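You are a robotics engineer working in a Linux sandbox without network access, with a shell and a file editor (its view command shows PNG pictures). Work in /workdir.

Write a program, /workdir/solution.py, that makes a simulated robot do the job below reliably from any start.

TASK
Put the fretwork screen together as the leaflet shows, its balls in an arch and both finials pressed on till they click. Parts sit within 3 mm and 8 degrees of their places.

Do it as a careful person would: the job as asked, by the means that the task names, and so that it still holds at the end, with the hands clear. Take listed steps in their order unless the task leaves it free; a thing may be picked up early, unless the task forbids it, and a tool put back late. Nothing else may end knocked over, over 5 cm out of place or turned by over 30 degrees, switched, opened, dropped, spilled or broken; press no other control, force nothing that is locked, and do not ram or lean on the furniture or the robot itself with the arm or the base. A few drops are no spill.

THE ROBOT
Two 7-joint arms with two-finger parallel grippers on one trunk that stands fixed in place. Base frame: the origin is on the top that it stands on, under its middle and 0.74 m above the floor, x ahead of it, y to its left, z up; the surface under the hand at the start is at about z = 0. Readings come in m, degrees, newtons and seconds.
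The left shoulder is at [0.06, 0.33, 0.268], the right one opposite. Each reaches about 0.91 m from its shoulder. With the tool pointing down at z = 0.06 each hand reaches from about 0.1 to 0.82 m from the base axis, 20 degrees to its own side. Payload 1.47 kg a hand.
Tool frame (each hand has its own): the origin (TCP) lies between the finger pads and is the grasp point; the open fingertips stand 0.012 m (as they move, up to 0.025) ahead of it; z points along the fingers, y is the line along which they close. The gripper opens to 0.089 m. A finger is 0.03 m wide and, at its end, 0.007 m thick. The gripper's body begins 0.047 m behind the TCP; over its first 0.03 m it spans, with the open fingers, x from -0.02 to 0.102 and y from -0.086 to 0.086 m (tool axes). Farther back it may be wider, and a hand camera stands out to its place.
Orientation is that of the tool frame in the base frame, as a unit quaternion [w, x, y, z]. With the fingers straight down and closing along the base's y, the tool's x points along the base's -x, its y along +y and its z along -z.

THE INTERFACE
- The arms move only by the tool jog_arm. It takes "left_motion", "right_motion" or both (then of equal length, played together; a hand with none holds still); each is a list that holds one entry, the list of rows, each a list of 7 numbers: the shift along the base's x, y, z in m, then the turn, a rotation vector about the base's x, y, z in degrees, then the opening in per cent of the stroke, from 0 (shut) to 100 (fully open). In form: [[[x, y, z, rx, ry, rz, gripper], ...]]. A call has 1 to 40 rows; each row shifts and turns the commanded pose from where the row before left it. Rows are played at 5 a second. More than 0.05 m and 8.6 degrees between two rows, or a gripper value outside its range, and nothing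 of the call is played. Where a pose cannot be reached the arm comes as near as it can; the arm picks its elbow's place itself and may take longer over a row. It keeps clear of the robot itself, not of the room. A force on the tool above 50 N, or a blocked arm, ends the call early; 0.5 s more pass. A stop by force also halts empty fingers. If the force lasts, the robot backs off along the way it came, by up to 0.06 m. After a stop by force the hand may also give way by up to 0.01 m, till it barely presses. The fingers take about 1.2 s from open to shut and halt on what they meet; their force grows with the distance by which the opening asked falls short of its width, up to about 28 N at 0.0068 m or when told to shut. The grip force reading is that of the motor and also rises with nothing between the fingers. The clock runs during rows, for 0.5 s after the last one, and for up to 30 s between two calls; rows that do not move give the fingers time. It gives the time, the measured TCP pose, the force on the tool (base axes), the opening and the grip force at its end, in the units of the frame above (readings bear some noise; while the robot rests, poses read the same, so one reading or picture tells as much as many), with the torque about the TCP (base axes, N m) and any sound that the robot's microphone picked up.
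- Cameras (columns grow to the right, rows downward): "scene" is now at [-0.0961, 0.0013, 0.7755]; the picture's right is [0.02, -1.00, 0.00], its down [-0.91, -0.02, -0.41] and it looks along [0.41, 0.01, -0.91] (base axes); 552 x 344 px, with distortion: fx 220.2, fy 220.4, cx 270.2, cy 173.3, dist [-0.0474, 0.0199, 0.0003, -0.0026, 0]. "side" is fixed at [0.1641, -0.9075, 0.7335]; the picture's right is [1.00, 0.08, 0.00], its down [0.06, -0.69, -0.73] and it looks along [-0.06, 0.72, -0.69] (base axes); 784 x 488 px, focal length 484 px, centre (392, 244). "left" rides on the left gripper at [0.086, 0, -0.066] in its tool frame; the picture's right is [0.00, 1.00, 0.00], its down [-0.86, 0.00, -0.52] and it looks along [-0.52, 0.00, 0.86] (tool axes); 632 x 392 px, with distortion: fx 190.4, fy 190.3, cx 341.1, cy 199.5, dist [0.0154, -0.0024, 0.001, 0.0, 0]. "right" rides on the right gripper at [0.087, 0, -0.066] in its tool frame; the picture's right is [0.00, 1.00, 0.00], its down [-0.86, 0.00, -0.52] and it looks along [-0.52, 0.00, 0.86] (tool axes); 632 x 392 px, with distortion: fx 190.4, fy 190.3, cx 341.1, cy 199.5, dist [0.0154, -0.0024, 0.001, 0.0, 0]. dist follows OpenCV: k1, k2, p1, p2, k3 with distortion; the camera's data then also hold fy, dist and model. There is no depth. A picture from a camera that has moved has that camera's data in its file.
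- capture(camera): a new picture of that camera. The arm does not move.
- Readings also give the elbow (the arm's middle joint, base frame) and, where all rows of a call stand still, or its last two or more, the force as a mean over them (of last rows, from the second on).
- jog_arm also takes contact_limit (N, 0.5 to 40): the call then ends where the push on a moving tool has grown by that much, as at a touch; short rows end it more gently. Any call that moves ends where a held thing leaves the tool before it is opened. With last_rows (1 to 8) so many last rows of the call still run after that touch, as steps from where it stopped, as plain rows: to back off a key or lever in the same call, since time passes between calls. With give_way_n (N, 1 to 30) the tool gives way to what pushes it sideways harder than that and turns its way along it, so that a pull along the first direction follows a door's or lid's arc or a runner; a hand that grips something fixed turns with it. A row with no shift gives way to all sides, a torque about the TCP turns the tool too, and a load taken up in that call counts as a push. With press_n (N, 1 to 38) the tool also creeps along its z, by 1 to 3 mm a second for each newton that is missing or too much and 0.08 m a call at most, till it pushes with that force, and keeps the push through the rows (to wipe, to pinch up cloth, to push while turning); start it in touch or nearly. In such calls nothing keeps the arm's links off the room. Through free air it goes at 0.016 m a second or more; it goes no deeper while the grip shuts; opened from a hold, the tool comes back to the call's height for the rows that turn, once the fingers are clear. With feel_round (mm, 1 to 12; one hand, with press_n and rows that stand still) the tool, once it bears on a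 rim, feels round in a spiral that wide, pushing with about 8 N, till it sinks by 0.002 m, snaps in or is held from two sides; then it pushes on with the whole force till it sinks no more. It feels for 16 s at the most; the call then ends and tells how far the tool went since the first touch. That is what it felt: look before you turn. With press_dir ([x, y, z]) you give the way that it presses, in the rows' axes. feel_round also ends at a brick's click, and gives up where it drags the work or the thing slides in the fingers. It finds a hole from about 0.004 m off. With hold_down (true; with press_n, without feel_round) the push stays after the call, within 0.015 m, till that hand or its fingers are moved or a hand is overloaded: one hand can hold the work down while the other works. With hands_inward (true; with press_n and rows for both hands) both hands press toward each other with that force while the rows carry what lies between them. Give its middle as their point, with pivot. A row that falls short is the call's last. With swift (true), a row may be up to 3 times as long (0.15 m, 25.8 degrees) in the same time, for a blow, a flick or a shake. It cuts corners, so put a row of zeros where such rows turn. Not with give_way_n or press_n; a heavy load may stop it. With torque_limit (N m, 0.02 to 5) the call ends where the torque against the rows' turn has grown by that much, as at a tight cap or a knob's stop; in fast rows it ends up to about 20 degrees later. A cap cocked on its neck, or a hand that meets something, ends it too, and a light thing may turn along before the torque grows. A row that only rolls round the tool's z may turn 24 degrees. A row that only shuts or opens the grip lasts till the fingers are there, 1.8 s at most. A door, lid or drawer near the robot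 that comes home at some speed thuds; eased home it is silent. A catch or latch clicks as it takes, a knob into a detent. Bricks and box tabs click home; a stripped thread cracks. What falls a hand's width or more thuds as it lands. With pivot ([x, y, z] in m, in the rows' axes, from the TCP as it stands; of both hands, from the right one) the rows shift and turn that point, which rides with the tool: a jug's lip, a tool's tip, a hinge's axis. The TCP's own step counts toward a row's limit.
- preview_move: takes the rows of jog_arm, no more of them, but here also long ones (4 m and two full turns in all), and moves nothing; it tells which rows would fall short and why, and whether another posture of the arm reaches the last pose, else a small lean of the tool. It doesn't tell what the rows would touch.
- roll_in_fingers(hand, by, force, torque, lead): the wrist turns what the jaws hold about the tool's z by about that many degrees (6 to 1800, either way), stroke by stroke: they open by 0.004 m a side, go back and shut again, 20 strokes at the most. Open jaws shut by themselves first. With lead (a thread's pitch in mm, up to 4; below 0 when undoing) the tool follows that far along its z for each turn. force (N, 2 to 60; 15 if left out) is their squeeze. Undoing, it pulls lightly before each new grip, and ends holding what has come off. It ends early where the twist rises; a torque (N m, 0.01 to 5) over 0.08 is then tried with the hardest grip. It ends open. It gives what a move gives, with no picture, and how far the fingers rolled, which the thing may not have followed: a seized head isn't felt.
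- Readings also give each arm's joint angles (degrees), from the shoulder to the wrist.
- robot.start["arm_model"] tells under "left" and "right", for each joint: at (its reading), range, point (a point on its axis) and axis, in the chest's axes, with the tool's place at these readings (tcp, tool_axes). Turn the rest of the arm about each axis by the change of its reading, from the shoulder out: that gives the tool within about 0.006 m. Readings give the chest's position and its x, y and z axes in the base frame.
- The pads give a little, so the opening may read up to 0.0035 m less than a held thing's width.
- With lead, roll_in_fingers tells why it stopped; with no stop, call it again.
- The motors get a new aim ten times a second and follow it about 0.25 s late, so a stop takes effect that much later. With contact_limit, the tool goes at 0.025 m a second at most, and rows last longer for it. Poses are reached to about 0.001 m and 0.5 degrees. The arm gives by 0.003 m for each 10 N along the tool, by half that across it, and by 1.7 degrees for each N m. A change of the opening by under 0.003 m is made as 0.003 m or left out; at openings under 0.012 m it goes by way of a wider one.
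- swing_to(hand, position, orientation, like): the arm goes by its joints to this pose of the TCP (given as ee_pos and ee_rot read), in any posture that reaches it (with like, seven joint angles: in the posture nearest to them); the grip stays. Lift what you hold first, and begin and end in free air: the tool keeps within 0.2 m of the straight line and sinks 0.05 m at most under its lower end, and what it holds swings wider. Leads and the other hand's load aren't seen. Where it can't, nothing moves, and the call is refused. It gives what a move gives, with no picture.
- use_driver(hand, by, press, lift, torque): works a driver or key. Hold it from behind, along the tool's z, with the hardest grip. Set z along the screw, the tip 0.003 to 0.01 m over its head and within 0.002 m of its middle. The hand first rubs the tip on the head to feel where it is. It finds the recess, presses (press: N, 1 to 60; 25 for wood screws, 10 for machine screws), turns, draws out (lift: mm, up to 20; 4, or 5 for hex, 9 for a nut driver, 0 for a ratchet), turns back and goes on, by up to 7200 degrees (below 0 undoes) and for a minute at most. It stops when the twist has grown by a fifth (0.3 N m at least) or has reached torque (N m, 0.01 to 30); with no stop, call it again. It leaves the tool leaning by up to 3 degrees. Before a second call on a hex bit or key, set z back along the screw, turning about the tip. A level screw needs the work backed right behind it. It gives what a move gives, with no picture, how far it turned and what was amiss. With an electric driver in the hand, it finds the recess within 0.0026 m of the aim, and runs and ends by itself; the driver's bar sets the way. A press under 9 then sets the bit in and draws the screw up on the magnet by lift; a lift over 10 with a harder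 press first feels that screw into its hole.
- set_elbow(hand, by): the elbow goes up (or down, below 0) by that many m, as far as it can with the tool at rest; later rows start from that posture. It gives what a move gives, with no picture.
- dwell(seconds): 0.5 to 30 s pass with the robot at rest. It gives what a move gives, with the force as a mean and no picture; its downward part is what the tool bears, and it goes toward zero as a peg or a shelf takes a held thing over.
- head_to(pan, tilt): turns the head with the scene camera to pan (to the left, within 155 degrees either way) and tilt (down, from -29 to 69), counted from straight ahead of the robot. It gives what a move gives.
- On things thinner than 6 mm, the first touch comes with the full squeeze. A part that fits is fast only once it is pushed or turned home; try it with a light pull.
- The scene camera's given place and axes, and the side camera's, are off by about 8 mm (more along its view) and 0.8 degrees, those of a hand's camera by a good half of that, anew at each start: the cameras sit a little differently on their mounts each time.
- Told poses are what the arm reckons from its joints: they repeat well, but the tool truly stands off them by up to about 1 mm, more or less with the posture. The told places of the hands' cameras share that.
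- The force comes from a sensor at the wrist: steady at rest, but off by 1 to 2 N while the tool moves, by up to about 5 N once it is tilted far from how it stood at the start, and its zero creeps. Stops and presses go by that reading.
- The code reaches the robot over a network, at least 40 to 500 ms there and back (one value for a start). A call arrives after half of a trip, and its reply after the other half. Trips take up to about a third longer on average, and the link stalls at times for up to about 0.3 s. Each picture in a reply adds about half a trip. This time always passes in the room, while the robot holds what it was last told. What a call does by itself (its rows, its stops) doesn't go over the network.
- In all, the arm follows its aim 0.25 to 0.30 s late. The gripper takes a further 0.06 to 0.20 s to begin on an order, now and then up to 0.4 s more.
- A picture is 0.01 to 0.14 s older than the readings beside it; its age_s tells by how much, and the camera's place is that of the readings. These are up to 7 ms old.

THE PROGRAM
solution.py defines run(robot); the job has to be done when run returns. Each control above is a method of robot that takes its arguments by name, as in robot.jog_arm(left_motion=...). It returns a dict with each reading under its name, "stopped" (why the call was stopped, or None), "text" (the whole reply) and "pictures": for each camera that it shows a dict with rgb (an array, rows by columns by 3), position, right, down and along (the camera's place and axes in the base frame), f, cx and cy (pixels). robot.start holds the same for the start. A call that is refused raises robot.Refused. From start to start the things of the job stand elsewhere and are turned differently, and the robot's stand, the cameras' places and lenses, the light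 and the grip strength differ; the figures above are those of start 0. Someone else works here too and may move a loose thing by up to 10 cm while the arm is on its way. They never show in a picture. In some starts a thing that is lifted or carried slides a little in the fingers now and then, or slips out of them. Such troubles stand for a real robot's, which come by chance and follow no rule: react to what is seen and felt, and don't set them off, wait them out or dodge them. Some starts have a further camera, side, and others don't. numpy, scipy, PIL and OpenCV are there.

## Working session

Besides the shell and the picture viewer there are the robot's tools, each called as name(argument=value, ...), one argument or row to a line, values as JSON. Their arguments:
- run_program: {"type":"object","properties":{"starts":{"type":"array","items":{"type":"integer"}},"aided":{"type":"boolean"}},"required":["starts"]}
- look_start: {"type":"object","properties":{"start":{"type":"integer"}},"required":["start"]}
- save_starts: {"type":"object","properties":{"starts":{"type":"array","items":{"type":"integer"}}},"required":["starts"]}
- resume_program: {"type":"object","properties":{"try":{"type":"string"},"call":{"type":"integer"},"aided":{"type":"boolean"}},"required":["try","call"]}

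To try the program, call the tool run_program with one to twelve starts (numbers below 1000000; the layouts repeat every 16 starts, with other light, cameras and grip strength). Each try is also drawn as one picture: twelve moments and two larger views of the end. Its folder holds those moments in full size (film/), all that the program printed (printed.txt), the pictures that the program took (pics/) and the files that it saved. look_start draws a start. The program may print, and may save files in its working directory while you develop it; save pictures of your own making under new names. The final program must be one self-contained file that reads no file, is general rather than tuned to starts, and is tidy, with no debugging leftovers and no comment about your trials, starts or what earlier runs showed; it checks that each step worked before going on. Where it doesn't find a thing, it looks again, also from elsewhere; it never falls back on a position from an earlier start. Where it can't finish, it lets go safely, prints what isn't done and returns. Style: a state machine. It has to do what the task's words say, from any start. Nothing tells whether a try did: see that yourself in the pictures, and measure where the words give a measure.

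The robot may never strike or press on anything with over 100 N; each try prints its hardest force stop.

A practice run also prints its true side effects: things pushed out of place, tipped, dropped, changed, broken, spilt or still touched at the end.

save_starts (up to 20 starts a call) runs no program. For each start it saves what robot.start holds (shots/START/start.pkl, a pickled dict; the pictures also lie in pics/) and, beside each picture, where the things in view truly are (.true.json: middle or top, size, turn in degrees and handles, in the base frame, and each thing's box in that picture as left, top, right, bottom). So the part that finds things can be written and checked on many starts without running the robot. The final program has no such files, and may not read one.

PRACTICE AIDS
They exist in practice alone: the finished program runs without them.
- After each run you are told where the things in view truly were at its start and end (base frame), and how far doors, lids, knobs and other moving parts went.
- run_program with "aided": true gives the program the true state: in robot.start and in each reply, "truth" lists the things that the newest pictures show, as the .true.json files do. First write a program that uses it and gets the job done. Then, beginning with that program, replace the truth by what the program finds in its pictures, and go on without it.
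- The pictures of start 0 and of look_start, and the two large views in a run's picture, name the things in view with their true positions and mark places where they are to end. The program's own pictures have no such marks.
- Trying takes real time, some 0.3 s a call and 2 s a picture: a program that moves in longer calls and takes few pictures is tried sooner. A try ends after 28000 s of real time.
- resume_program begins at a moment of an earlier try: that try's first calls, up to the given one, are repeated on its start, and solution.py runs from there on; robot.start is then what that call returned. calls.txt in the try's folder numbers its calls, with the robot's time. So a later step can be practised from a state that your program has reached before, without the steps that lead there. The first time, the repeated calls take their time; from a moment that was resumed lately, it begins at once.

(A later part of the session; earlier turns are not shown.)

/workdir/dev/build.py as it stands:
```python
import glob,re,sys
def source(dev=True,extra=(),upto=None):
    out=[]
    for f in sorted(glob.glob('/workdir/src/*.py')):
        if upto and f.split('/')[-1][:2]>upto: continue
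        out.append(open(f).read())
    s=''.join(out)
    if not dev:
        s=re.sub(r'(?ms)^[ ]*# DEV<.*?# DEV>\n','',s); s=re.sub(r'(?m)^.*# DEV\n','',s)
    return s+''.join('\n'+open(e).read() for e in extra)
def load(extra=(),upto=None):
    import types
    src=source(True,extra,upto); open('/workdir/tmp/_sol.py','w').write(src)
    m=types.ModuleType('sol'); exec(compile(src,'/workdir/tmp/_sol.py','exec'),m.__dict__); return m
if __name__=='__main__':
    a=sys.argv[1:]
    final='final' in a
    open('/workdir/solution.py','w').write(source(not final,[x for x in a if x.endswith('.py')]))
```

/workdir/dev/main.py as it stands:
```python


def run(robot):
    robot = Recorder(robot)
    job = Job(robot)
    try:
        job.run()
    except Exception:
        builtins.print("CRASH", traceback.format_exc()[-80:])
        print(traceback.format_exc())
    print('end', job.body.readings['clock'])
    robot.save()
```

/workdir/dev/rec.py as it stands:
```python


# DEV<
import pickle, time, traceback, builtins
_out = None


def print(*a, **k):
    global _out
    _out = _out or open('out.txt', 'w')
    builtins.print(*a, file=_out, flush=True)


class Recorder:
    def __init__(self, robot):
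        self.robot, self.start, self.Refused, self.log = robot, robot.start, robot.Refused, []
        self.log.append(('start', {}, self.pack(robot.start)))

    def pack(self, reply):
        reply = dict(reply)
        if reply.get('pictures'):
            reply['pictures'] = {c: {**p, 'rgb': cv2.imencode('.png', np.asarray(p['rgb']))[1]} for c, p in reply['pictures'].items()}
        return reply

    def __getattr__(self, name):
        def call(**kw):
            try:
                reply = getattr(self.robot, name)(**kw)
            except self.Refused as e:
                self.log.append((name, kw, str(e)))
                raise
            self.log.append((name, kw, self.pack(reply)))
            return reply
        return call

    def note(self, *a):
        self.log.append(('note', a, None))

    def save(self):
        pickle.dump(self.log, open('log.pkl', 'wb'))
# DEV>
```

```bash
cd /workdir; python3 dev/build.py dev/rec.py dev/main.py; wc -l src/*.py solution.py
```

```text
   167 src/00_head.py
   285 src/10_arm.py
   160 src/20_shapes.py
   227 src/30_vision.py
   200 src/40_find.py
   289 src/50_hand.py
   313 src/60_bench.py
   406 src/70_handling.py
   327 src/80_job.py
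  2429 solution.py
  4803 total
```

```bash
cd /workdir; cat src/80_job.py
```

```text
# ----------------------------------------------------------------------------- the job

class Job:
    """The state machine: each state is a method that returns the next one."""
    PATIENCE = 15       # setbacks and detours in a row that end the job
    SWEEPS = ((0.36, 40), (0.12, -40), (0.5, -70), (0.0, 70))

    def __init__(self, robot):
        self.bench = Bench()
        self.body = Body(robot, self.bench)
        self.hand = self.body.hands[0]
        self.part = self.plan = None    # the part in work and the plan to take it
        self.seat = None                # its seat; none if it is only to be moved aside
        self.spots = []                 # places to look at for missing parts
        self.searched = []              # and those that have been looked at
        self.sweeps = list(self.SWEEPS)
        self.setbacks = 0
        self.refusals = 0               # setbacks with the part that is now in the hand

    def run(self):
        state = self.orient
        while state:
            print(f'== {state.__name__} {self.seat and (self.seat.kind, float(self.seat.place[0, 3]))} clock {self.body.readings["clock"]} cpu {time.process_time():.0f} call {len(self.body.robot.log) - sum(entry[0] == "note" for entry in self.body.robot.log) - 1}')  # DEV
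            try:
                state = state()
            except (Setback, self.body.robot.Refused) as setback:
                print(f'Setback: {setback}')
                self.setbacks += 1
                state = self.recover
            if state and self.setbacks > self.PATIENCE:
                state = self.finish

    def use(self, hand):
        hand.other.rest()
        self.hand = hand
        return hand

    def hands_for(self, point):
        """Both hands, the one on the point's side first."""
        return sorted(self.body.hands, key=lambda hand: abs(hand.arm.shoulder[1] - point[1]))

    def looks(self, hand, viewpoints):
        """Pictures from those of some viewpoints that the hand gets to."""
        views = []
        self.use(hand).grip(STROKE)
        for viewpoint in viewpoints:
            try:
                views.append(hand.look_at(*viewpoint))
            except Setback as setback:
                print(f'A view is left out: {setback}')
        return views

    # --- getting to know the table

    def note_edges(self, views, margin):
        """Note the walls, with as much of a margin as leaves the arms where they are."""
        spheres = np.vstack([hand.spheres() for hand in self.body.hands])
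        self.bench.edges = [(edge, wall, min(margin, -(apply(inverse(edge), spheres[:, :3])[:, 0] + spheres[:, 3]).max() - 0.01))
                            for edge, wall in table_edges(views)]

    def orient(self):
        """Fold the arms out of the way and find the walls, the leaflet and the jig with the head."""
        body, bench = self.body, self.bench
        views = {camera: body.view(camera, body.robot.start['pictures'][camera]) for camera in ('scene', 'left', 'right')}
        self.note_edges([view for camera, view in views.items() if body.whites[camera][0][1] > 300], 0.025)
        for hand in body.hands:
            hand.move(shifted(hand.T, Z * max(0.33 - hand.T[2, 3], 0.01)))
        for hand in sorted(body.hands, key=lambda hand: -hand.T[1, 3] * hand.arm.mirror):
            hand.rest()
        body.call('head_to', pan=0, tilt=66)
        overview = body.view('scene')
        self.note_edges([overview], 0.025)
        bench.put('leaflet', leaflet_pose([overview]))
        strips = lattice((-0.1, 0.1, 0.01), (-0.03, 0.031, 0.06), 0.01)
        rails = [T for _, T in plank_poses([overview], 'red', SHAPES['top rail'].high, 2)]
        bench.put('bottom rail', max(rails, key=lambda T: colour_map([overview], 'pale', apply(T, strips)).mean()))
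        return self.survey

    def calibrate(self, hand):
        """Look at the bottom rail from four sides; that gives its pose and the true place of the hand's camera."""
        shape, side = SHAPES['bottom rail'], -hand.arm.mirror
        top = self.bench.rail.T[:3, 3] + shape.high * Z
        views = self.looks(hand, [(top + X * 0.03, 0.3, -90 * side, 10), (top, 0.31, 180, 25),
                                  (top, 0.31, 90 * side, 25), (top + X * 0.04, 0.3, 0, -10)])
        T = plank_poses(views, 'red', shape.high, 1, near=top, radius=0.032)[0][1]
        for reach, wobble in ((0.012, (3, 0.3)), (0.004, (0.5, 0.1))):
            for view in views:
                view.T, view.wobble = view.told @ hand.correction, np.array(wobble)
            fit = Fit(shape, T, views, (8, 8, 0.3, 0.1, 0.1, 3), reach, mount=(5, 5, 5, 0.6, 0.6, 0.6))
            T, hand.correction = fit.T, hand.correction @ fit.mount
        print(f'   calibrated {hand.side} q{fit.quality:.2f} {T[:3, 3].round(4)} {yaw_of(T):.2f}')  # DEV
        self.body.robot.note('correction', hand.side, hand.correction)  # DEV
        if len(views) < 3 or fit.quality < 0.7:
            raise Setback('the bottom rail is not clearly seen')
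        hand.rail, hand.wobble = T @ flat_pose(0, 0, 0, 180 * (T[1, 0] < 0)), (0.6, 0.1)
        for view in views:
            view.T, view.wobble = view.told @ hand.correction, np.array(hand.wobble)
        self.bench.put('bottom rail', hand.rail)
        self.bench.put('jig', hand.rail)
        return views

    def sweep(self, hand, x, twist, inner):
        """Pictures of the table on one hand's side."""
        side = -hand.arm.mirror
        end = self.bench.edges[1 if side > 0 else 2][0][1, 3]
        stations = np.linspace(self.bench.rail.T[1, 3] + side * inner, end - side * 0.14, 3)
        return self.looks(hand, [(np.array([x, y, 0.02]), 0.34, side * yaw + twist, 8) for y, yaw in zip(stations, (130, 180, -150))])

    def survey(self):
        """Find everything on the table."""
        bench, views = self.bench, []
        for hand in self.body.hands[::-1]:
            views += self.calibrate(hand) + self.sweep(hand, 0.25, 0, 0.2)
        places = upright_places(views, bench.ground(), 7, bench.screens())
        if len(places):
            middle = np.median(places, 0) * [1, 1, 0] + 0.085 * Z
            views += self.looks(self.hands_for(middle)[0], [(middle, 0.29, yaw, 35) for yaw in (130, 175, -145)])
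        self.note_edges(views, 0)
        bench.put('leaflet', leaflet_pose(views, bench.of_kind('leaflet')[0].T[:2, 3], (0.045, 0.04), 0.003))
        self.spots = bench.review(views)
        bench.surveyed = True
        self.body.robot.note('surveyed')  # DEV
        return self.choose

    def search(self):
        """Look for missing parts: round the places where they may be, then all over the table."""
        bench = self.bench
        if self.spots:
            spot = self.spots.pop(0) * [1, 1, 0] + 0.03 * Z
            views = self.looks(self.hands_for(spot)[0], [(spot, 0.25, yaw, 35) for yaw in (70, 180, -70)])
            self.searched.append(spot)
            self.note_spots(bench.review(views, spot, 0.25))
        else:
            x, twist = self.sweeps.pop(0)
            hands = [self.hand, self.hand.other]
            self.note_spots(bench.review([view for hand in hands for view in self.sweep(hand, x, twist, 0.08)]))
        if not bench.wanted(*PART_KINDS):
            self.spots = []
        return self.choose

    def note_spots(self, spots):
        for spot in spots:
            if all(np.linalg.norm((spot - other)[:2]) > 0.03 for other in self.searched + self.spots):
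                self.spots.append(spot)

    def lose(self, part, spot):
        """Forget where a part is, and set about finding it."""
        if part in self.bench.things:
            self.bench.things.remove(part)
        if part.seat:
            part.seat.part = None
        self.part, self.spots, self.searched, self.sweeps = None, [spot], [], list(self.SWEEPS)

    # --- building

    def goal_at(self, hand, seat):
        poses = [hand.rail @ seat.place @ flat_pose(0, 0, 0, yaw) for yaw in range(0, 360, PINCHES[seat.kind].spin)]
        return Goal(poses, seat.entry, *((seat.entry - 0.028, False) if seat.kind == 'ball' else (0.009, True)))

    def assign(self, part, seat):
        """Find a hand that can take a part, and bring it to the seat if there is one."""
        for tight, hand in itertools.product((False, True), self.hands_for(part.middle)):
            self.plan = plan(hand, part, seat and self.goal_at(hand, seat), tight=tight)
            if self.plan:
                self.part, self.seat, self.refusals = part, seat, 0
                return self.use(hand)
        return None

    def stays_in_reach(self, part):
        return any(plan(hand, part, extra=self.bench.finished_screen()) for hand in self.hands_for(part.middle))

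    def choose(self):
        """Pick the next seat in the leaflet's order and a part for it.

        Parts that the growing screen would put out of reach are moved aside first."""
        bench, self.part = self.bench, None
        self.body.robot.note('bench', [(t.kind, t.T, t.seat and bench.seats.index(t.seat)) for t in bench.things], bench.edges)  # DEV
        if bench.wanted(*PART_KINDS) and (self.spots or self.sweeps):
            return self.search
        for part in bench.loose('top rail', *SMALL_PARTS):
            part.stays_in_reach = part.stays_in_reach or self.stays_in_reach(part)
        cramped = [part for part in bench.loose('top rail', *SMALL_PARTS) if not part.stays_in_reach]
        if cramped:
            return self.make_room(cramped)
        empty = [seat for seat in bench.seats if seat.part is None]
        empty = [seat for seat in empty if seat.step == empty[0].step]
        parts = sorted(bench.loose(*{seat.kind for seat in empty}),
                       key=lambda part: (part.tilt < 20, np.linalg.norm(part.middle - bench.rail.middle)))
        if not parts:
            return self.finish
        for part in parts:
            seat = max((seat for seat in empty if seat.kind == part.kind),
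                       key=lambda seat: (seat.place[2, 3], np.linalg.norm(apply(bench.rail.T, seat.place[:3, 3]) - part.middle)))
            if self.assign(part, seat):
                return self.fetch
        return self.make_room(parts)

    def make_room(self, parts):
        """Go on by moving one of some parts aside, or else what lies beside it."""
        if any(self.assign(part, None) for part in parts + self.bench.neighbours(parts[0])):
            return self.fetch
        self.part = parts[self.setbacks % len(parts)]
        return self.free

    def free(self):
        """Push a part that leaves no room for the fingers out into the open."""
        part = self.part
        for hand in self.hands_for(part.middle) * (not part.stands_in_hole):
            ways = followable(hand, ways_to_shove(hand, part), hand.work_space(0), 9)[0]
            if ways:
                shove(self.use(hand), part, ways)
                self.setbacks += 1
                self.lose(part, part.middle)
                return self.choose
        raise Setback(f'there is no room to grip the {part.kind}')

    def fetch(self):
        take(self.hand, self.part, self.plan.ways, self.plan.bend)
        return self.place if self.seat else self.put_aside

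    def locate(self, view):
        """The pose that the part is to have, as this close view shows its seat."""
        hand, seat, view = self.hand, self.seat, view.rigid()
        held = hand.part.shape.solids(view.tool @ hand.hold)
        rail = Fit(SHAPES['bottom rail'], hand.rail, [view], (1.5, 1.5, 0.7, 0.2, 0.2, 0.4), 0.004,
                   self.bench.screens([self.bench.rail]) + held)
        print(f'   rail q{rail.quality:.2f} n{rail.seen} moved {1000 * (rail.T - hand.rail)[:3, 3].round(4)} turned {turn_between(hand.rail, rail.T).round(2)}')  # DEV
        self.body.robot.note('fit', 'rail', 'bottom rail', rail.T)  # DEV
        return (rail.T if rail.quality > 0.4 else hand.rail) @ seat.place

    def place(self):
        snaps = self.body.snaps
        set_down(self.hand, self.goal_at(self.hand, self.seat), self.locate)
        self.seat.part, self.part.seat = self.part, self.seat
        self.seat.home = self.seat.kind != 'finial' or self.body.snaps > snaps
        return self.check

    def sits(self, seat, views):
        """Whether the views show the seat's part within a few millimetres of its place."""
        part = seat.part
        part.T = spun(self.hand.rail @ seat.place, part.T, part.kind)
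        fit = Fit(part.shape, part.T, [view.rigid() for view in views], (1.5, 1.5, 2, 1, 1, 1), 0.004, self.bench.screens([part]))
        print(f'   check {part.kind} q{fit.quality:.2f} n{fit.seen} off {1000 * (apply(fit.T, part.shape.middle) - part.middle).round(4)}')  # DEV
        self.body.robot.note('fit', 'check', part.kind, fit.T)  # DEV
        return fit.quality > 0.4 and np.linalg.norm(apply(fit.T, part.shape.middle) - part.middle) < 0.005

    def check(self):
        """See that the part sits in its seat; a doubtful picture is followed by others from both sides."""
        seat, hand = self.seat, self.hand
        sides = [(self.part.middle, 0.2, yaw, 50) for yaw in (180, 150, 0, -150)]
        if not self.sits(seat, [hand.look()]) and not any(self.sits(seat, self.looks(hand, [side])) for side in sides):
            self.lose(self.part, self.part.middle)
            raise Setback(f'the {seat.kind} is not in its seat')
        if not seat.home:
            return self.press
        self.setbacks = 0
        return self.choose

    def press(self):
        press_home(self.hand, self.part)
        self.seat.home = True
        return self.check

    def put_aside(self):
        """Set the held part down in the open, or else where it came from, to be taken anew."""
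        hand, part, self.seat = self.hand, self.part, None
        space = hand.work_space(hand.pinch.width)
        goal = Goal([part.T], TENON * part.stands_in_hole, 0.009, part.stands_in_hole)
        for T in () if part.stands_in_hole else self.bench.free_places(part):
            middle = apply(T, part.shape.middle) * [1, 1, 0]
            spins = range(0, 360, 180 if part.kind in (*UPRIGHTS, 'top rail') else 30)
            option = Goal([flat_pose(*middle, yaw) @ shifted(T, -middle) for yaw in spins], 0, 0.009, False)
            if followable(hand, ways_to_set(hand, part, hand.hold, hand.pinch, option), space, 3)[0] and self.stays_in_reach(Thing(part.kind, T)):
                goal = option
                break
        print('   aside', part.kind, part.T[:3, 3].round(3), '->', goal.poses[0][:3, 3].round(3))  # DEV
        set_down(hand, goal)
        self.setbacks += 1
        self.lose(part, part.middle)
        return self.choose

    # --- trouble and the end

    def recover(self):
        """Draw back from a setback and take up the job where that has left it."""
        hand, part = self.hand, self.part
        if hand.attempt is not None:
            hand.failures.append(hand.attempt)
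            hand.attempt = None
        if hand.part:
            hand.play([np.zeros(6)] * 4)
            if not has_hold(hand):
                hand.part = None
                self.lose(part, apply(hand.T @ hand.hold, part.shape.middle))
        elif part and not part.seat:
            self.lose(part, part.middle)
        if hand.way_out:
            hand.draw_back()
        elif self.setbacks > 1:
            hand.back_off()
        if not self.bench.surveyed:
            return self.orient
        if hand.part:
            self.refusals += 1
            return self.place if self.seat and self.refusals < 3 else self.put_aside
        return self.check if self.part else self.choose

    def finish(self):
        """Let go safely, take the hands away and tell what is not done."""
        for hand in (self.hand, self.hand.other):
            try:
                hand.draw_back()
                if hand.part:
                    hand.jog(shifted(hand.T, -Z * hand.T[2, 3]), pace=0.005, contact_limit=3)
                    hand.way_out, hand.part = (backed(hand.T, STANDOFF), hand.gap + LET_GO), None
                    hand.draw_back()
                hand.rest()
            except (Setback, self.body.robot.Refused) as setback:
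                print(f'Setback: {setback}')
        undone = [f'{seat.kind} {"pressed home" if seat.part else "set in"}' for seat in self.bench.seats if not (seat.part and seat.home)]
        print(f'Not done: {", ".join(undone)}.' if undone else 'The screen is together.')


def run(robot):
    Job(robot).run()
```

```bash
cd /workdir; cat src/70_handling.py
```

```text
# ----------------------------------------------------------------------------- taking and setting down

# width: between the pads; height: of the pinch over the part's foot; insets: of the pinch from the
# fingertips, the best first; spin: the turns about its axis after which the part looks the same;
# side: how far from the middle of the pads towards their corner; roll: how far off square to the axis
Pinch = collections.namedtuple('Pinch', 'width height insets spin side roll', defaults=[0, 0])
PINCHES = {**dict.fromkeys(SHOULDERS, Pinch(0.012, 0.128, (0.017, 0.011, 0.005), 15)),
           'post': Pinch(0.028, 0.13, (0.018, 0.011), 90),
           'ball': Pinch(0.035, 0.016, (0.01, 0.006), 15),
           'finial': Pinch(0.026, 0.018, (0.009, 0.006), 15),
           'top rail': Pinch(0.036, 0.009, (0.006, 0.0035), 180)}

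# line: the tool's poses before, at and after the act; hold: the part's pose in the tool frame
Way = collections.namedtuple('Way', 'cost line hold pinch opening')

# ways: to take a part; bend: of the wrist till the part is let go; cost: of the best way
Plan = collections.namedtuple('Plan', 'ways bend cost')

# poses: of the part, all as good; entry: as for a seat; leeway: how far above the pose it may be let go;
# snug: whether it has to be worked in
Goal = collections.namedtuple('Goal', 'poses entry leeway snug')

STANDOFF = 0.06
TIGHT = 0.0015          # the least clearance of the fingers
LET_GO = 0.014          # how far the fingers open to let go
TOUCH = 5.0             # the force that counts as a touch
NUDGE = 14.0            # the force that leads a part along a chamfer
FIRM = 45.0             # the hardest push on a finial


def backed(T, length):
    return T @ pose(-Z * length)


def crowding(gaps):
    return 8000 * np.maximum(0.012 - gaps, 0)


def line_gaps(space, lines):
    lines = np.asarray(lines)
    return space.tool_gaps(lines.reshape(-1, 4, 4)).reshape(lines.shape[:2]).min(1)


def rare_pinches(kind):
    """Pinches for a part that leaves no room for the usual one."""
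    usual = PINCHES[kind]
    if kind in SHOULDERS:
        shoulder = SHOULDERS[kind] / 1000
        return ([Pinch(0.012, height, (0.003,) if side else (0.006, 0.004, 0.0025), 15, side)
                 for height in np.arange(0.146, shoulder + 0.016, -0.018) for side in (0, -0.01, 0.01)]
                + [Pinch(0.019, height, (0.007, 0.004), 15) for height in np.arange(0.033, shoulder, 0.02)])
    if kind == 'post':
        return [Pinch(0.028, height, (0.011, 0.006), 90, side) for height in (0.13, 0.1, 0.07, 0.04) for side in (0, -0.008, 0.008)]
    if kind == 'ball':
        return [usual._replace(roll=roll) for roll in (0, -20, 20, -40, 40, 90)]
    if kind == 'finial':
        return [pinch._replace(side=side) for side in (0, -0.008, 0.008)
                for pinch in [usual] + [Pinch(0.04, 0.02, (0.008, 0.006), 180, 0, roll) for roll in (-90, 90)]]
    return [usual, Pinch(0.036, 0.0155, (0.005, 0.002), 180)]


@functools.cache
def holds(pinch):
    """All ways to make a pinch: the tool's poses in the part's frame."""
    return np.array([pose(Z * pinch.height, turn(Z * spin) @ turn(X * pinch.roll) @ tool_axes(0, lean))
                     @ pose((pinch.side, 0, inset - finger_reach(pinch.width)))
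                     for lean in range(-90, 91, 15) for spin in np.arange(0, 360, pinch.spin) for inset in pinch.insets])


def frames(part):
    """The poses that stand for the part as it lies; a ball's bore has two ends."""
    if PINCHES[part.kind].spin > 15:
        return [part.T]
    axes = [part.T[:3, 2]] + [-part.T[:3, 2]] * (part.kind == 'ball')
    return [part.shape.centred(part.middle, axis, X if abs(axis[2]) > 0.97 else Z) for axis in axes]


def awkwardness(hand, part, T, hold):
    """What speaks against a grip, given as the tool's pose and the part's in the tool frame.

    A small part is best seen along its bore, and a long one best held from its top with its foot in sight."""
    eye, cost = hand.mount[:3, 3], 1.5 * angle(T[:3, 2], -Z) + hand.grudge(T)
    if part.kind in SMALL_PARTS:
        return cost + 150 * np.linalg.norm(np.cross(unit(apply(hold, part.shape.middle) - eye), hold[:3, 2]))
    return cost + angle(hold[:3, 2], -Z) + 5 * max(angle(hold[:3, 3] - eye, hand.mount[:3, 2]) - 35, 0) * (part.kind in UPRIGHTS)


def ways_to_take(hand, part, pinch, spares, extra=()):
    """The grips with a pinch that the gripper has room for, with its fingers wider by one of the spares."""
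    tools = holds(pinch)
    grips = np.concatenate([frame @ tools for frame in frames(part)])
    chosen = np.flatnonzero(grips[:, 2, 2] < -0.45)
    if len(chosen):
        chosen = chosen[hand.work_space(pinch.width + spares[-1], [part] * bool(pinch.roll), extra).tool_gaps(grips[chosen]) > TIGHT]
    if not len(chosen):
        return []
    lift = TENON + 0.016 if part.kind in UPRIGHTS else 0.03
    lines_in = [[backed(T, back) for back in np.linspace(0, STANDOFF, 5)] for T in grips[chosen]]
    lifts = line_gaps(hand.work_space(pinch.width, [part], extra), [[shifted(T, Z * up) for up in (lift / 2, lift)] for T in grips[chosen]])
    ways, done = [], np.zeros(len(chosen), bool)
    for squeeze, spare in enumerate(spares):
        roomy = hand.work_space(pinch.width + spare, [part] + hand.bench.of_kind('board'), extra)
        roomy.solids = roomy.solids[1:]
        costs = 50 * squeeze + crowding(line_gaps(roomy, lines_in))
        fits = ~done & (np.minimum(lifts, line_gaps(hand.work_space(pinch.width + spare, (), extra), lines_in)) > TIGHT)
        done |= fits & (costs < 50)
        for i in np.flatnonzero(fits):
            T, hold, rank = lines_in[i][0], inverse(tools[chosen[i] % len(tools)]), chosen[i] % len(pinch.insets)
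            cost = costs[i] + awkwardness(hand, part, T, hold) + 40 * rank + 15000 * abs(pinch.side)
            ways.append(Way(cost, [lines_in[i][-1], T, shifted(T, Z * lift)], hold, pinch, pinch.width + spare))
    return ways


def clutter(hand, part, T, hold):
    """The share of a held part that its camera sees against things of the same colour."""
    eye = (T @ hand.mount)[:3, 3]
    points = apply(T @ hold, np.outer(np.linspace(0, 1, 8), part.shape.high * Z))
    alike = [solid for thing in hand.bench.things if thing.shape.colour == part.shape.colour and thing is not part
             for solid in thing.shape.solids(thing.T, 0.004)]
    return hidden(eye, points + 0.25 * unit(points - eye), alike).mean()


def ways_to_set(hand, part, hold, pinch, goal):
    """The ways to bring a held part down to a goal and to leave it there."""
    spaces = [hand.work_space(gap, [part]) for gap in (pinch.width, pinch.width + LET_GO)]
    hover = 0.06 if part.kind in UPRIGHTS else 0.02
    heights, ways = np.arange(0, goal.entry + hover + 0.004, 0.004), []
    for T in goal.poses:
        tools = [shifted(T @ inverse(hold), Z * height) for height in heights]
        gaps = np.min([space.tool_gaps(tools) for space in spaces], 0)
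        lowest = max(np.flatnonzero(gaps < (0.004 if goal.entry else 0)), default=-1) + 1
        if lowest < len(heights) and heights[lowest] < goal.leeway - 0.004:
            away = [backed(tools[lowest], back) for back in np.linspace(0, STANDOFF, 5)]
            if spaces[1].tool_gaps(away).min() > 0:
                cost = 1500 * heights[lowest] + crowding(gaps[min(lowest + 2, len(gaps) - 1):].min()) + hand.grudge(tools[lowest])
                cost += 250 * clutter(hand, part, tools[-1], hold) if part.kind in UPRIGHTS else 0
                ways.append(Way(cost, [tools[-1], tools[lowest], away[-1]], hold, pinch, pinch.width + LET_GO))
    return ways


def alike(a, b):
    return np.linalg.norm(turn_between(a.line[1], b.line[1])) < 20


def followable(hand, ways, space, count, surcharge=lambda way: 0):
    """Some good and unlike ways that the arm can follow, with the cost of its best and of what comes after."""
    tried, good, least = [], [], np.inf
    for way in sorted(ways, key=lambda way: way.cost):
        if len(tried) >= 40 or len(good) >= count or (len(good) >= count / 3 and way.cost > least):
            break
        if not any(alike(way, other) for other in tried) and np.isfinite(surcharge(way)):
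            tried.append(way)
            for strain, _ in space.postures_for(way.line, REST * hand.arm.signs)[:1]:
                good.append(way._replace(cost=way.cost + surcharge(way)))
                least = min(least, good[-1].cost + 0.5 * strain)
    return good, least


def plan(hand, part, goal=None, extra=(), tight=False):
    """The grips on a part that the arm can make and with which it can then reach the goal, or None.

    tight: whether rare pinches and a narrow opening have to do."""
    pinches, spares = (rare_pinches(part.kind), (0.022, 0.011, 0.006)) if tight else ([PINCHES[part.kind]], (0.022, 0.011))
    grips = [way for pinch in pinches if not (goal and (pinch.side or pinch.roll)) for way in ways_to_take(hand, part, pinch, spares, extra)]
    for bend in (1, -1):
        space, onward = hand.work_space(pinches[0].width, [part], extra, bend), {}

        def cost_of_setting(way):
            style = tuple(way.hold[:3, 2:].round(3).flat)
            if goal and style not in onward:
                onward[style] = followable(hand, ways_to_set(hand, part, way.hold, way.pinch, goal), space, 3)[1]
            return onward.get(style, 0)
        ways, cost = followable(hand, grips, space, 12, cost_of_setting)
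        if ways:
            return Plan(ways, bend, cost)
    return None


def spun(T, now, kind):
    """Of the poses that are as good as T for a part, the one nearest to its pose now."""
    if PINCHES[kind].spin <= 15:
        return axis_pose(T[:3, 3], T[:3, 2], now[:3, 0])
    return min((T @ flat_pose(0, 0, 0, yaw) for yaw in range(0, 360, PINCHES[kind].spin)),
               key=lambda other: np.linalg.norm(turn_between(now, other)))


def sight(hand, part, views):
    """Measure a part anew just before it is gripped."""
    fit = hand.bench.fit(part, [view.rigid() for view in views], 4 if len(views) == 1 else 2)
    print(f'   sight {part.kind} q{fit.quality:.2f} n{fit.seen} moved {1000 * (apply(fit.T, part.shape.middle) - part.middle).round(4)} turned {turn_between(part.T, fit.T).round(1)}')  # DEV
    hand.body.robot.note('fit', 'sight', part.kind, fit.T)  # DEV
    if fit.quality < 0.4:
        raise Setback(f'the {part.kind} is no longer where it was')
    if part.kind == 'top rail' and len(views) == 1:     # its holes look alike, so go by its ends too
        ends = plank_poses(views, 'red', part.shape.high, 1, hand.bench.screens([part]), part.middle, 0.11)[0][1]
        print('   ends', (ends - fit.T)[:2, 3].round(3))  # DEV
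        if distance(ends, fit.T) > 0.03:
            raise Setback('the top rail is no longer where it was')
    middle = apply(fit.T, part.shape.middle)
    if part.kind == 'ball' and angle(true_bore(views, middle, fit.T[:3, 2]), fit.T[:3, 2]) > 1:
        raise Setback('the ball does not lie as it seemed to')
    part.T = fit.T
    if part.kind in SMALL_PARTS and part.tilt < 12:
        part.T = part.shape.centred(middle, Z * np.sign(part.T[2, 2]), part.T[:3, 0])


def has_hold(hand):
    return -0.0045 < hand.gap - hand.pinch.width < 0.003


def off_the_table(T, gap):
    """A pose of the tool, raised as far as its fingertips need."""
    spheres = moved_spheres(T, gripper_spheres(gap))
    return shifted(T, Z * max(0.001 - (spheres[:, 2] - spheres[:, 3]).min(), 0))


def take(hand, part, ways, bend):
    """Grip a part and lift it."""
    hand.grip(ways[0].opening)
    way = ways[hand.go([(way.cost, way.line) for way in ways], hand.work_space(ways[0].opening, [part], bend=bend))]
    print(f'   take {part.kind} {hand.side} lean {angle(way.hold[:3, 2], -Z):.0f} pinch {way.pinch[:2]} at {apply(way.hold, Z * way.pinch.height).round(3)} cost {way.cost:.0f} opening {way.opening:.3f} z {way.line[1][:3, 2].round(2)} yaw {yaw_of(way.line[1]):.0f} q {hand.posture.round()}')  # DEV
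    hand.attempt, hand.way_out, hand.pinch = way.line[1], (way.line[0], way.opening), way.pinch
    hand.grip(way.opening)
    part.T, views = way.line[1] @ way.hold, [hand.steady_look()]
    sight(hand, part, views)
    grip = off_the_table(part.T @ inverse(way.hold), way.pinch.width)
    hand.jog(backed(grip, STANDOFF - 0.008), grip, pace=0.005, settle=1, contact_limit=TOUCH)
    if distance(hand.T, grip) > 0.004:
        raise Setback(f'something is in the way of the {part.kind}')
    sight(hand, part, views + [hand.look()])
    grip = off_the_table(part.T @ inverse(way.hold), way.pinch.width)
    hand.trim(grip, 0.0008)
    if distance(hand.T, grip) > 0.003:
        raise Setback(f'the hand does not get to the {part.kind}')
    hand.grip(0)
    if not has_hold(hand):
        raise Setback(f'the fingers closed to {hand.gap:.4f} m on the {part.kind}')
    hold, height = inverse(hand.T) @ part.T, way.pinch.height
    axis, point = unit(hold[:3, 2] * [1, bool(way.pinch.roll), 1]), apply(hold, Z * height) * [1, 0, 1]
    stop = hand.jog(shifted(hand.T, way.line[2][:3, 3] - way.line[1][:3, 3]), pace=0.005, settle=2, contact_limit=NUDGE)
    hand.way_out = (backed(hand.T, 0.03), way.opening)
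    if stop or not has_hold(hand):
        raise Setback(f'the {part.kind} did not come up')
    hand.part, hand.hold, hand.way_out = part, axis_pose(point - axis * height, axis, hold[:3, 0] * [1, 0, 1]), None
    hand.bench.things.remove(part)


def measure_hold(hand, view):
    """See how the part sits in the fingers; that it has slid or tipped has to show plainly to be believed."""
    if not has_hold(hand):
        raise Setback(f'the {hand.part.kind} has left the fingers')
    part, view = hand.part, view.rigid(view.tool)
    pivot = apply(hand.hold, Z * hand.pinch.height)
    spread = (1.0, 0.7, 1.0) + {'ball': (4, 4, 4), 'finial': (3, 5, 3)}.get(part.kind, (0.4, 1.2, 0.4))
    fit = Fit(part.shape, hand.hold, [view], spread, 0.004, pivot=pivot)
    first = fit.quality  # DEV
    if part.kind in SMALL_PARTS:
        least, changes = fit.quality + 0.1, [(length * way, 0) for length in (0.004, 0.009) for way in ring(8)[:, [0, 2, 1]]]
    else:
        least = fit.quality + (0.12 if fit.quality < 0.4 else 0.25)
        changes = itertools.product(np.outer((0, 4, 8, 12, -4, -9, -15), view.tool[2, :3]) * [-0.001, 0, -0.001], (0, -6, 6, -14, 14))
    for slide, tip in changes:
        T = pose(pivot + slide, turn(Y * tip)) @ shifted(hand.hold, -pivot)
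        other = Fit(part.shape, T, [view], np.multiply(spread, (2, 1, 2, 1, 2, 1)), 0.004, pivot=pivot + slide)
        if other.quality > max(least, 0.35):
            fit, least = other, other.quality
    print(f'   hold {part.kind} q{first:.2f} {"SLID" * bool(first != fit.quality)} q{fit.quality:.2f} n{fit.seen} gap {hand.gap:.4f} moved {1000 * (apply(fit.T, Z * hand.pinch.height) - pivot).round(4)} turned {turn_between(hand.hold, fit.T).round(1)}')  # DEV
    hand.body.robot.note('fit', 'hold', part.kind, view.tool @ fit.T, view.tool @ hand.hold)  # DEV
    if fit.quality > 0.35:
        hand.hold = fit.T


def line_up(hand, goal, locate):
    """Bring the held part over its goal; returns the tool's pose with the part there, and how far above it to let go."""
    part, space = hand.part, hand.work_space(hand.pinch.width)
    for _ in range(4):
        ways = followable(hand, ways_to_set(hand, part, hand.hold, hand.pinch, goal), space, 9)[0]
        way = ways[hand.go([(way.cost, way.line) for way in ways], space)]
        hand.attempt, target = way.line[1], way.line[1] @ way.hold
        drop = target[2, 3] - goal.poses[0][2, 3]
        print(f'   set {part.kind} cost {way.cost:.0f} drop {drop:.3f} tool z {way.line[1][:3, 2].round(2)} x {way.line[1][:3, 0].round(2)} q {hand.posture.round()}')  # DEV
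        view = hand.steady_look()
        measure_hold(hand, view)
        if part.kind == 'ball' and locate:      # it may have rolled between the pads
            middle = apply(hand.hold, part.shape.middle)
            rolled = part.shape.centred(middle, true_bore([view.rigid(view.tool)], middle, hand.hold[:3, 2]), hand.hold[:3, 0])
            part.T, hand.hold = part.T @ inverse(hand.hold) @ rolled, rolled
        target = spun(locate(view), target, part.kind) if locate else shifted(target, -Z * drop)
        tool = target @ inverse(hand.hold)
        if distance(shifted(tool, Z * drop), way.line[1]) < 0.008 and np.linalg.norm(turn_between(tool, way.line[1])) < 6:
            return tool, drop
    raise Setback(f'the {part.kind} does not stay put in the fingers')


def lower(hand, height, snug):
    """Lower the tool to a height or a touch; a snug part that stops early is eased round its hole and then pushed."""
    hand.jog(shifted(hand.T, Z * (height - hand.T[2, 3])), pace=0.002, contact_limit=TOUCH)
    print(f'   touch: short {hand.T[2, 3] - height:.4f} force {hand.reading("wrist_force")}')  # DEV
    if snug and hand.T[2, 3] > height + 0.009:
        spiral = np.r_[np.linspace(0, 0.003, 24), 0][:, None] * heading(45 * np.arange(25))
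        hand.play(np.hstack([np.diff(spiral, axis=0), np.zeros((24, 3))]), press_n=6, press_dir=[0, 0, -1])
        print(f'   eased: short {hand.T[2, 3] - height:.4f} force {hand.reading("wrist_force")}')  # DEV
    if snug and height + 0.001 < hand.T[2, 3] < height + 0.019:
        hand.jog(shifted(hand.T, Z * (height - hand.T[2, 3])), pace=0.002, contact_limit=NUDGE - TOUCH)


def set_down(hand, goal, locate=None):
    """Bring the held part to a goal and leave it there; locate gives the goal's pose from a close view.

    Where the part meets a rim it is lifted and measured again, and then also tried a little to each side."""
    part = hand.part
    for ahead, aside in np.array([(0, 0), (0, 0), (2.5, 0), (-2.5, 0), (0, 2.5), (0, -2.5)]) / 1000:
        tool, drop = line_up(hand, goal, locate)
        tool, hand.way_out = shifted(tool, ahead * np.cross(tool[:3, 1], Z) + aside * tool[:3, 1]), (hand.T, None)
        above = shifted(tool, Z * (goal.entry + 0.006))
        hand.move(shifted(above, Z * 0.008), above, pace=0.008, settle=1)
        hand.trim(above)
        lower(hand, tool[2, 3] + (drop if drop > 0.001 else -0.002), goal.snug)
        print(f'   lowered: short {hand.T[2, 3] - tool[2, 3] - drop:.4f} lateral {1000 * (hand.T - tool)[:2, 3].round(4)} force {hand.reading("wrist_force")}')  # DEV
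        target = tool @ hand.hold
        measure_hold(hand, hand.steady_look())
        miss = (hand.T @ hand.hold - target)[:3, 3]
        print(f'   miss {1000 * miss.round(4)}')  # DEV
        if miss[2] < goal.leeway and (np.linalg.norm(miss[:2]) < 0.009 or not goal.entry):
            break
        print('   RIM')  # DEV
        hand.draw_back()
    else:
        raise Setback(f'the {part.kind} does not go into its place')
    opening = hand.pinch.width + LET_GO
    hand.grip(opening)
    part.T, hand.part, hand.way_out = target, None, (backed(hand.T, STANDOFF), opening)
    hand.bench.things.append(part)
    hand.draw_back()


def ways_to_shove(hand, part):
    """Strokes of the shut fingers that push a part towards the open; each way's hold is where the part ends."""
    spheres, fingers, ways = moved_spheres(part.T, part.shape.spheres()), gripper_spheres(0), []
    spaces, bounds = (hand.work_space(0), hand.work_space(0, [part])), hand.bench.solids([part])[1:] + hand.bench.brinks()
    along = part.T[:3, 0 if part.kind == 'top rail' else 2]
    for yaw, length in itertools.product(np.degrees(np.arctan2(along[1], along[0])) + np.arange(0, 360, 30), (0.02, 0.04, 0.09)):
        way = heading(yaw)
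        room = np.array([[clearance(sphere[None, None, :3] + step * way, sphere[3:], bounds)[0] for sphere in spheres]
                         for step in np.linspace(0, length, 5)])
        gain = room[-1].mean() - room[0].mean()
        if gain < 0.002 or room.min() < min(room[0].min(), 0) - 0.003:
            continue
        tilts = [0 * X] + [tilt * heading(yaw + side) for tilt in (25, 45) for side in (0, 90, 180)]
        offsets = (0, -0.05, 0.05) if part.kind in UPRIGHTS and abs(along @ way) < 0.7 else (0,)
        for tilt, spin, height, offset in itertools.product(tilts, range(0, 360, 90), (-0.005, 0.0055), offsets):
            T = backed(pose(part.middle + offset * along, turn(tilt) @ tool_axes(yaw + spin)), finger_reach(0))
            tips = moved_spheres(T, fingers)
            rise = Z * (part.middle[2] + height - (tips[:, 2] - tips[:, 3]).min())
            apart, reach = tips[:, None, :3] + rise - spheres[:, :3], tips[:, 3:] + spheres[:, 3] + 0.003
            overlap = reach ** 2 - (np.cross(apart, way) ** 2).sum(-1)
            start = shifted(T, rise - way * (apart @ way + np.sqrt(np.abs(overlap)))[overlap > 0].max(initial=0))
            line = [backed(start, STANDOFF), start, shifted(start, way * length)]
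            gap = min(space.tool_gaps(line_through(leg)).min() for space, leg in zip(spaces, (line[:2], line[1:])))
            if gap > TIGHT:
                cost = 8000 * (FAR - gain) + 600 * (length + abs(offset)) + np.linalg.norm(tilt) + 4000 * height + crowding(gap) / 2 + hand.grudge(start)
                ways.append(Way(cost, line, shifted(part.T, way * length), None, 0))
    return ways


def shove(hand, part, ways):
    """Push a part along the table with the shut fingers."""
    hand.grip(0)
    way = ways[hand.go([(way.cost, way.line) for way in ways], hand.work_space(0))]
    print(f'   shove {part.kind} {hand.side} cost {way.cost:.0f} from {part.middle.round(3)} by {(way.hold - part.T)[:3, 3].round(3)} z {way.line[1][:3, 2].round(2)}')  # DEV
    hand.attempt, hand.way_out = way.line[1], (way.line[0], None)
    if hand.jog(way.line[1], pace=0.005, settle=1, contact_limit=TOUCH):
        raise Setback(f'something is in the way beside the {part.kind}')
    hand.jog(way.line[2], pace=0.003, settle=1, contact_limit=NUDGE)
    part.T, hand.way_out = way.hold, (backed(hand.T, STANDOFF), None)
    hand.draw_back()


def press_home(hand, finial):
    """Press a finial down with the tips of the shut fingers till it clicks."""
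    hand.grip(0)
    reach, snaps = finger_reach(0), hand.body.snaps
    touches = [pose(apply(finial.T, finial.shape.high * Z) + Z * reach, tool_axes(yaw)) for yaw in range(0, 360, 30)]
    space = hand.work_space(0, [finial])
    lines = [[backed(T, 0.04), backed(T, -0.008)] for T in touches]
    choices = [(crowding(gap) + hand.grudge(line[1]), line) for line, gap in zip(lines, line_gaps(space, lines)) if gap > TIGHT]
    above, hand.attempt = choices[hand.go(choices, space)][1]
    fit = Fit(finial.shape, finial.T, [hand.steady_look().rigid()], (1.5, 1.5, 2, 2, 2, 1), 0.004, pivot=finial.T[:3, 3])
    print(f'   press: q{fit.quality:.2f} moved {1000 * (fit.T - finial.T)[:3, 3].round(4)}')  # DEV
    hand.body.robot.note('fit', 'press', 'finial', fit.T)  # DEV
    touch = pose(apply(fit.T if fit.quality > 0.4 else finial.T, finial.shape.high * Z) + Z * reach, above[:3, :3])
    hand.way_out = (above, None)
    hand.move(backed(touch, 0.01), pace=0.008, settle=1)
    hand.trim(backed(touch, 0.01))
    hand.jog(backed(touch, -0.005), pace=0.0015, contact_limit=TOUCH)
    rest = hand.reading('wrist_force')[2]
    for _ in range(30):
        print(f'   pressing {hand.T[2, 3] - reach:.4f}', hand.reading('wrist_force'))  # DEV
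        if (hand.body.snaps > snaps or hand.reading('wrist_force')[2] - rest > FIRM or hand.T[2, 3] < touch[2, 3] - 0.007
                or hand.play([-0.002 * np.r_[Z, 0, 0, 0]])):
            break
    hand.draw_back()
    if hand.body.snaps == snaps:
        raise Setback('the finial has not clicked')
```

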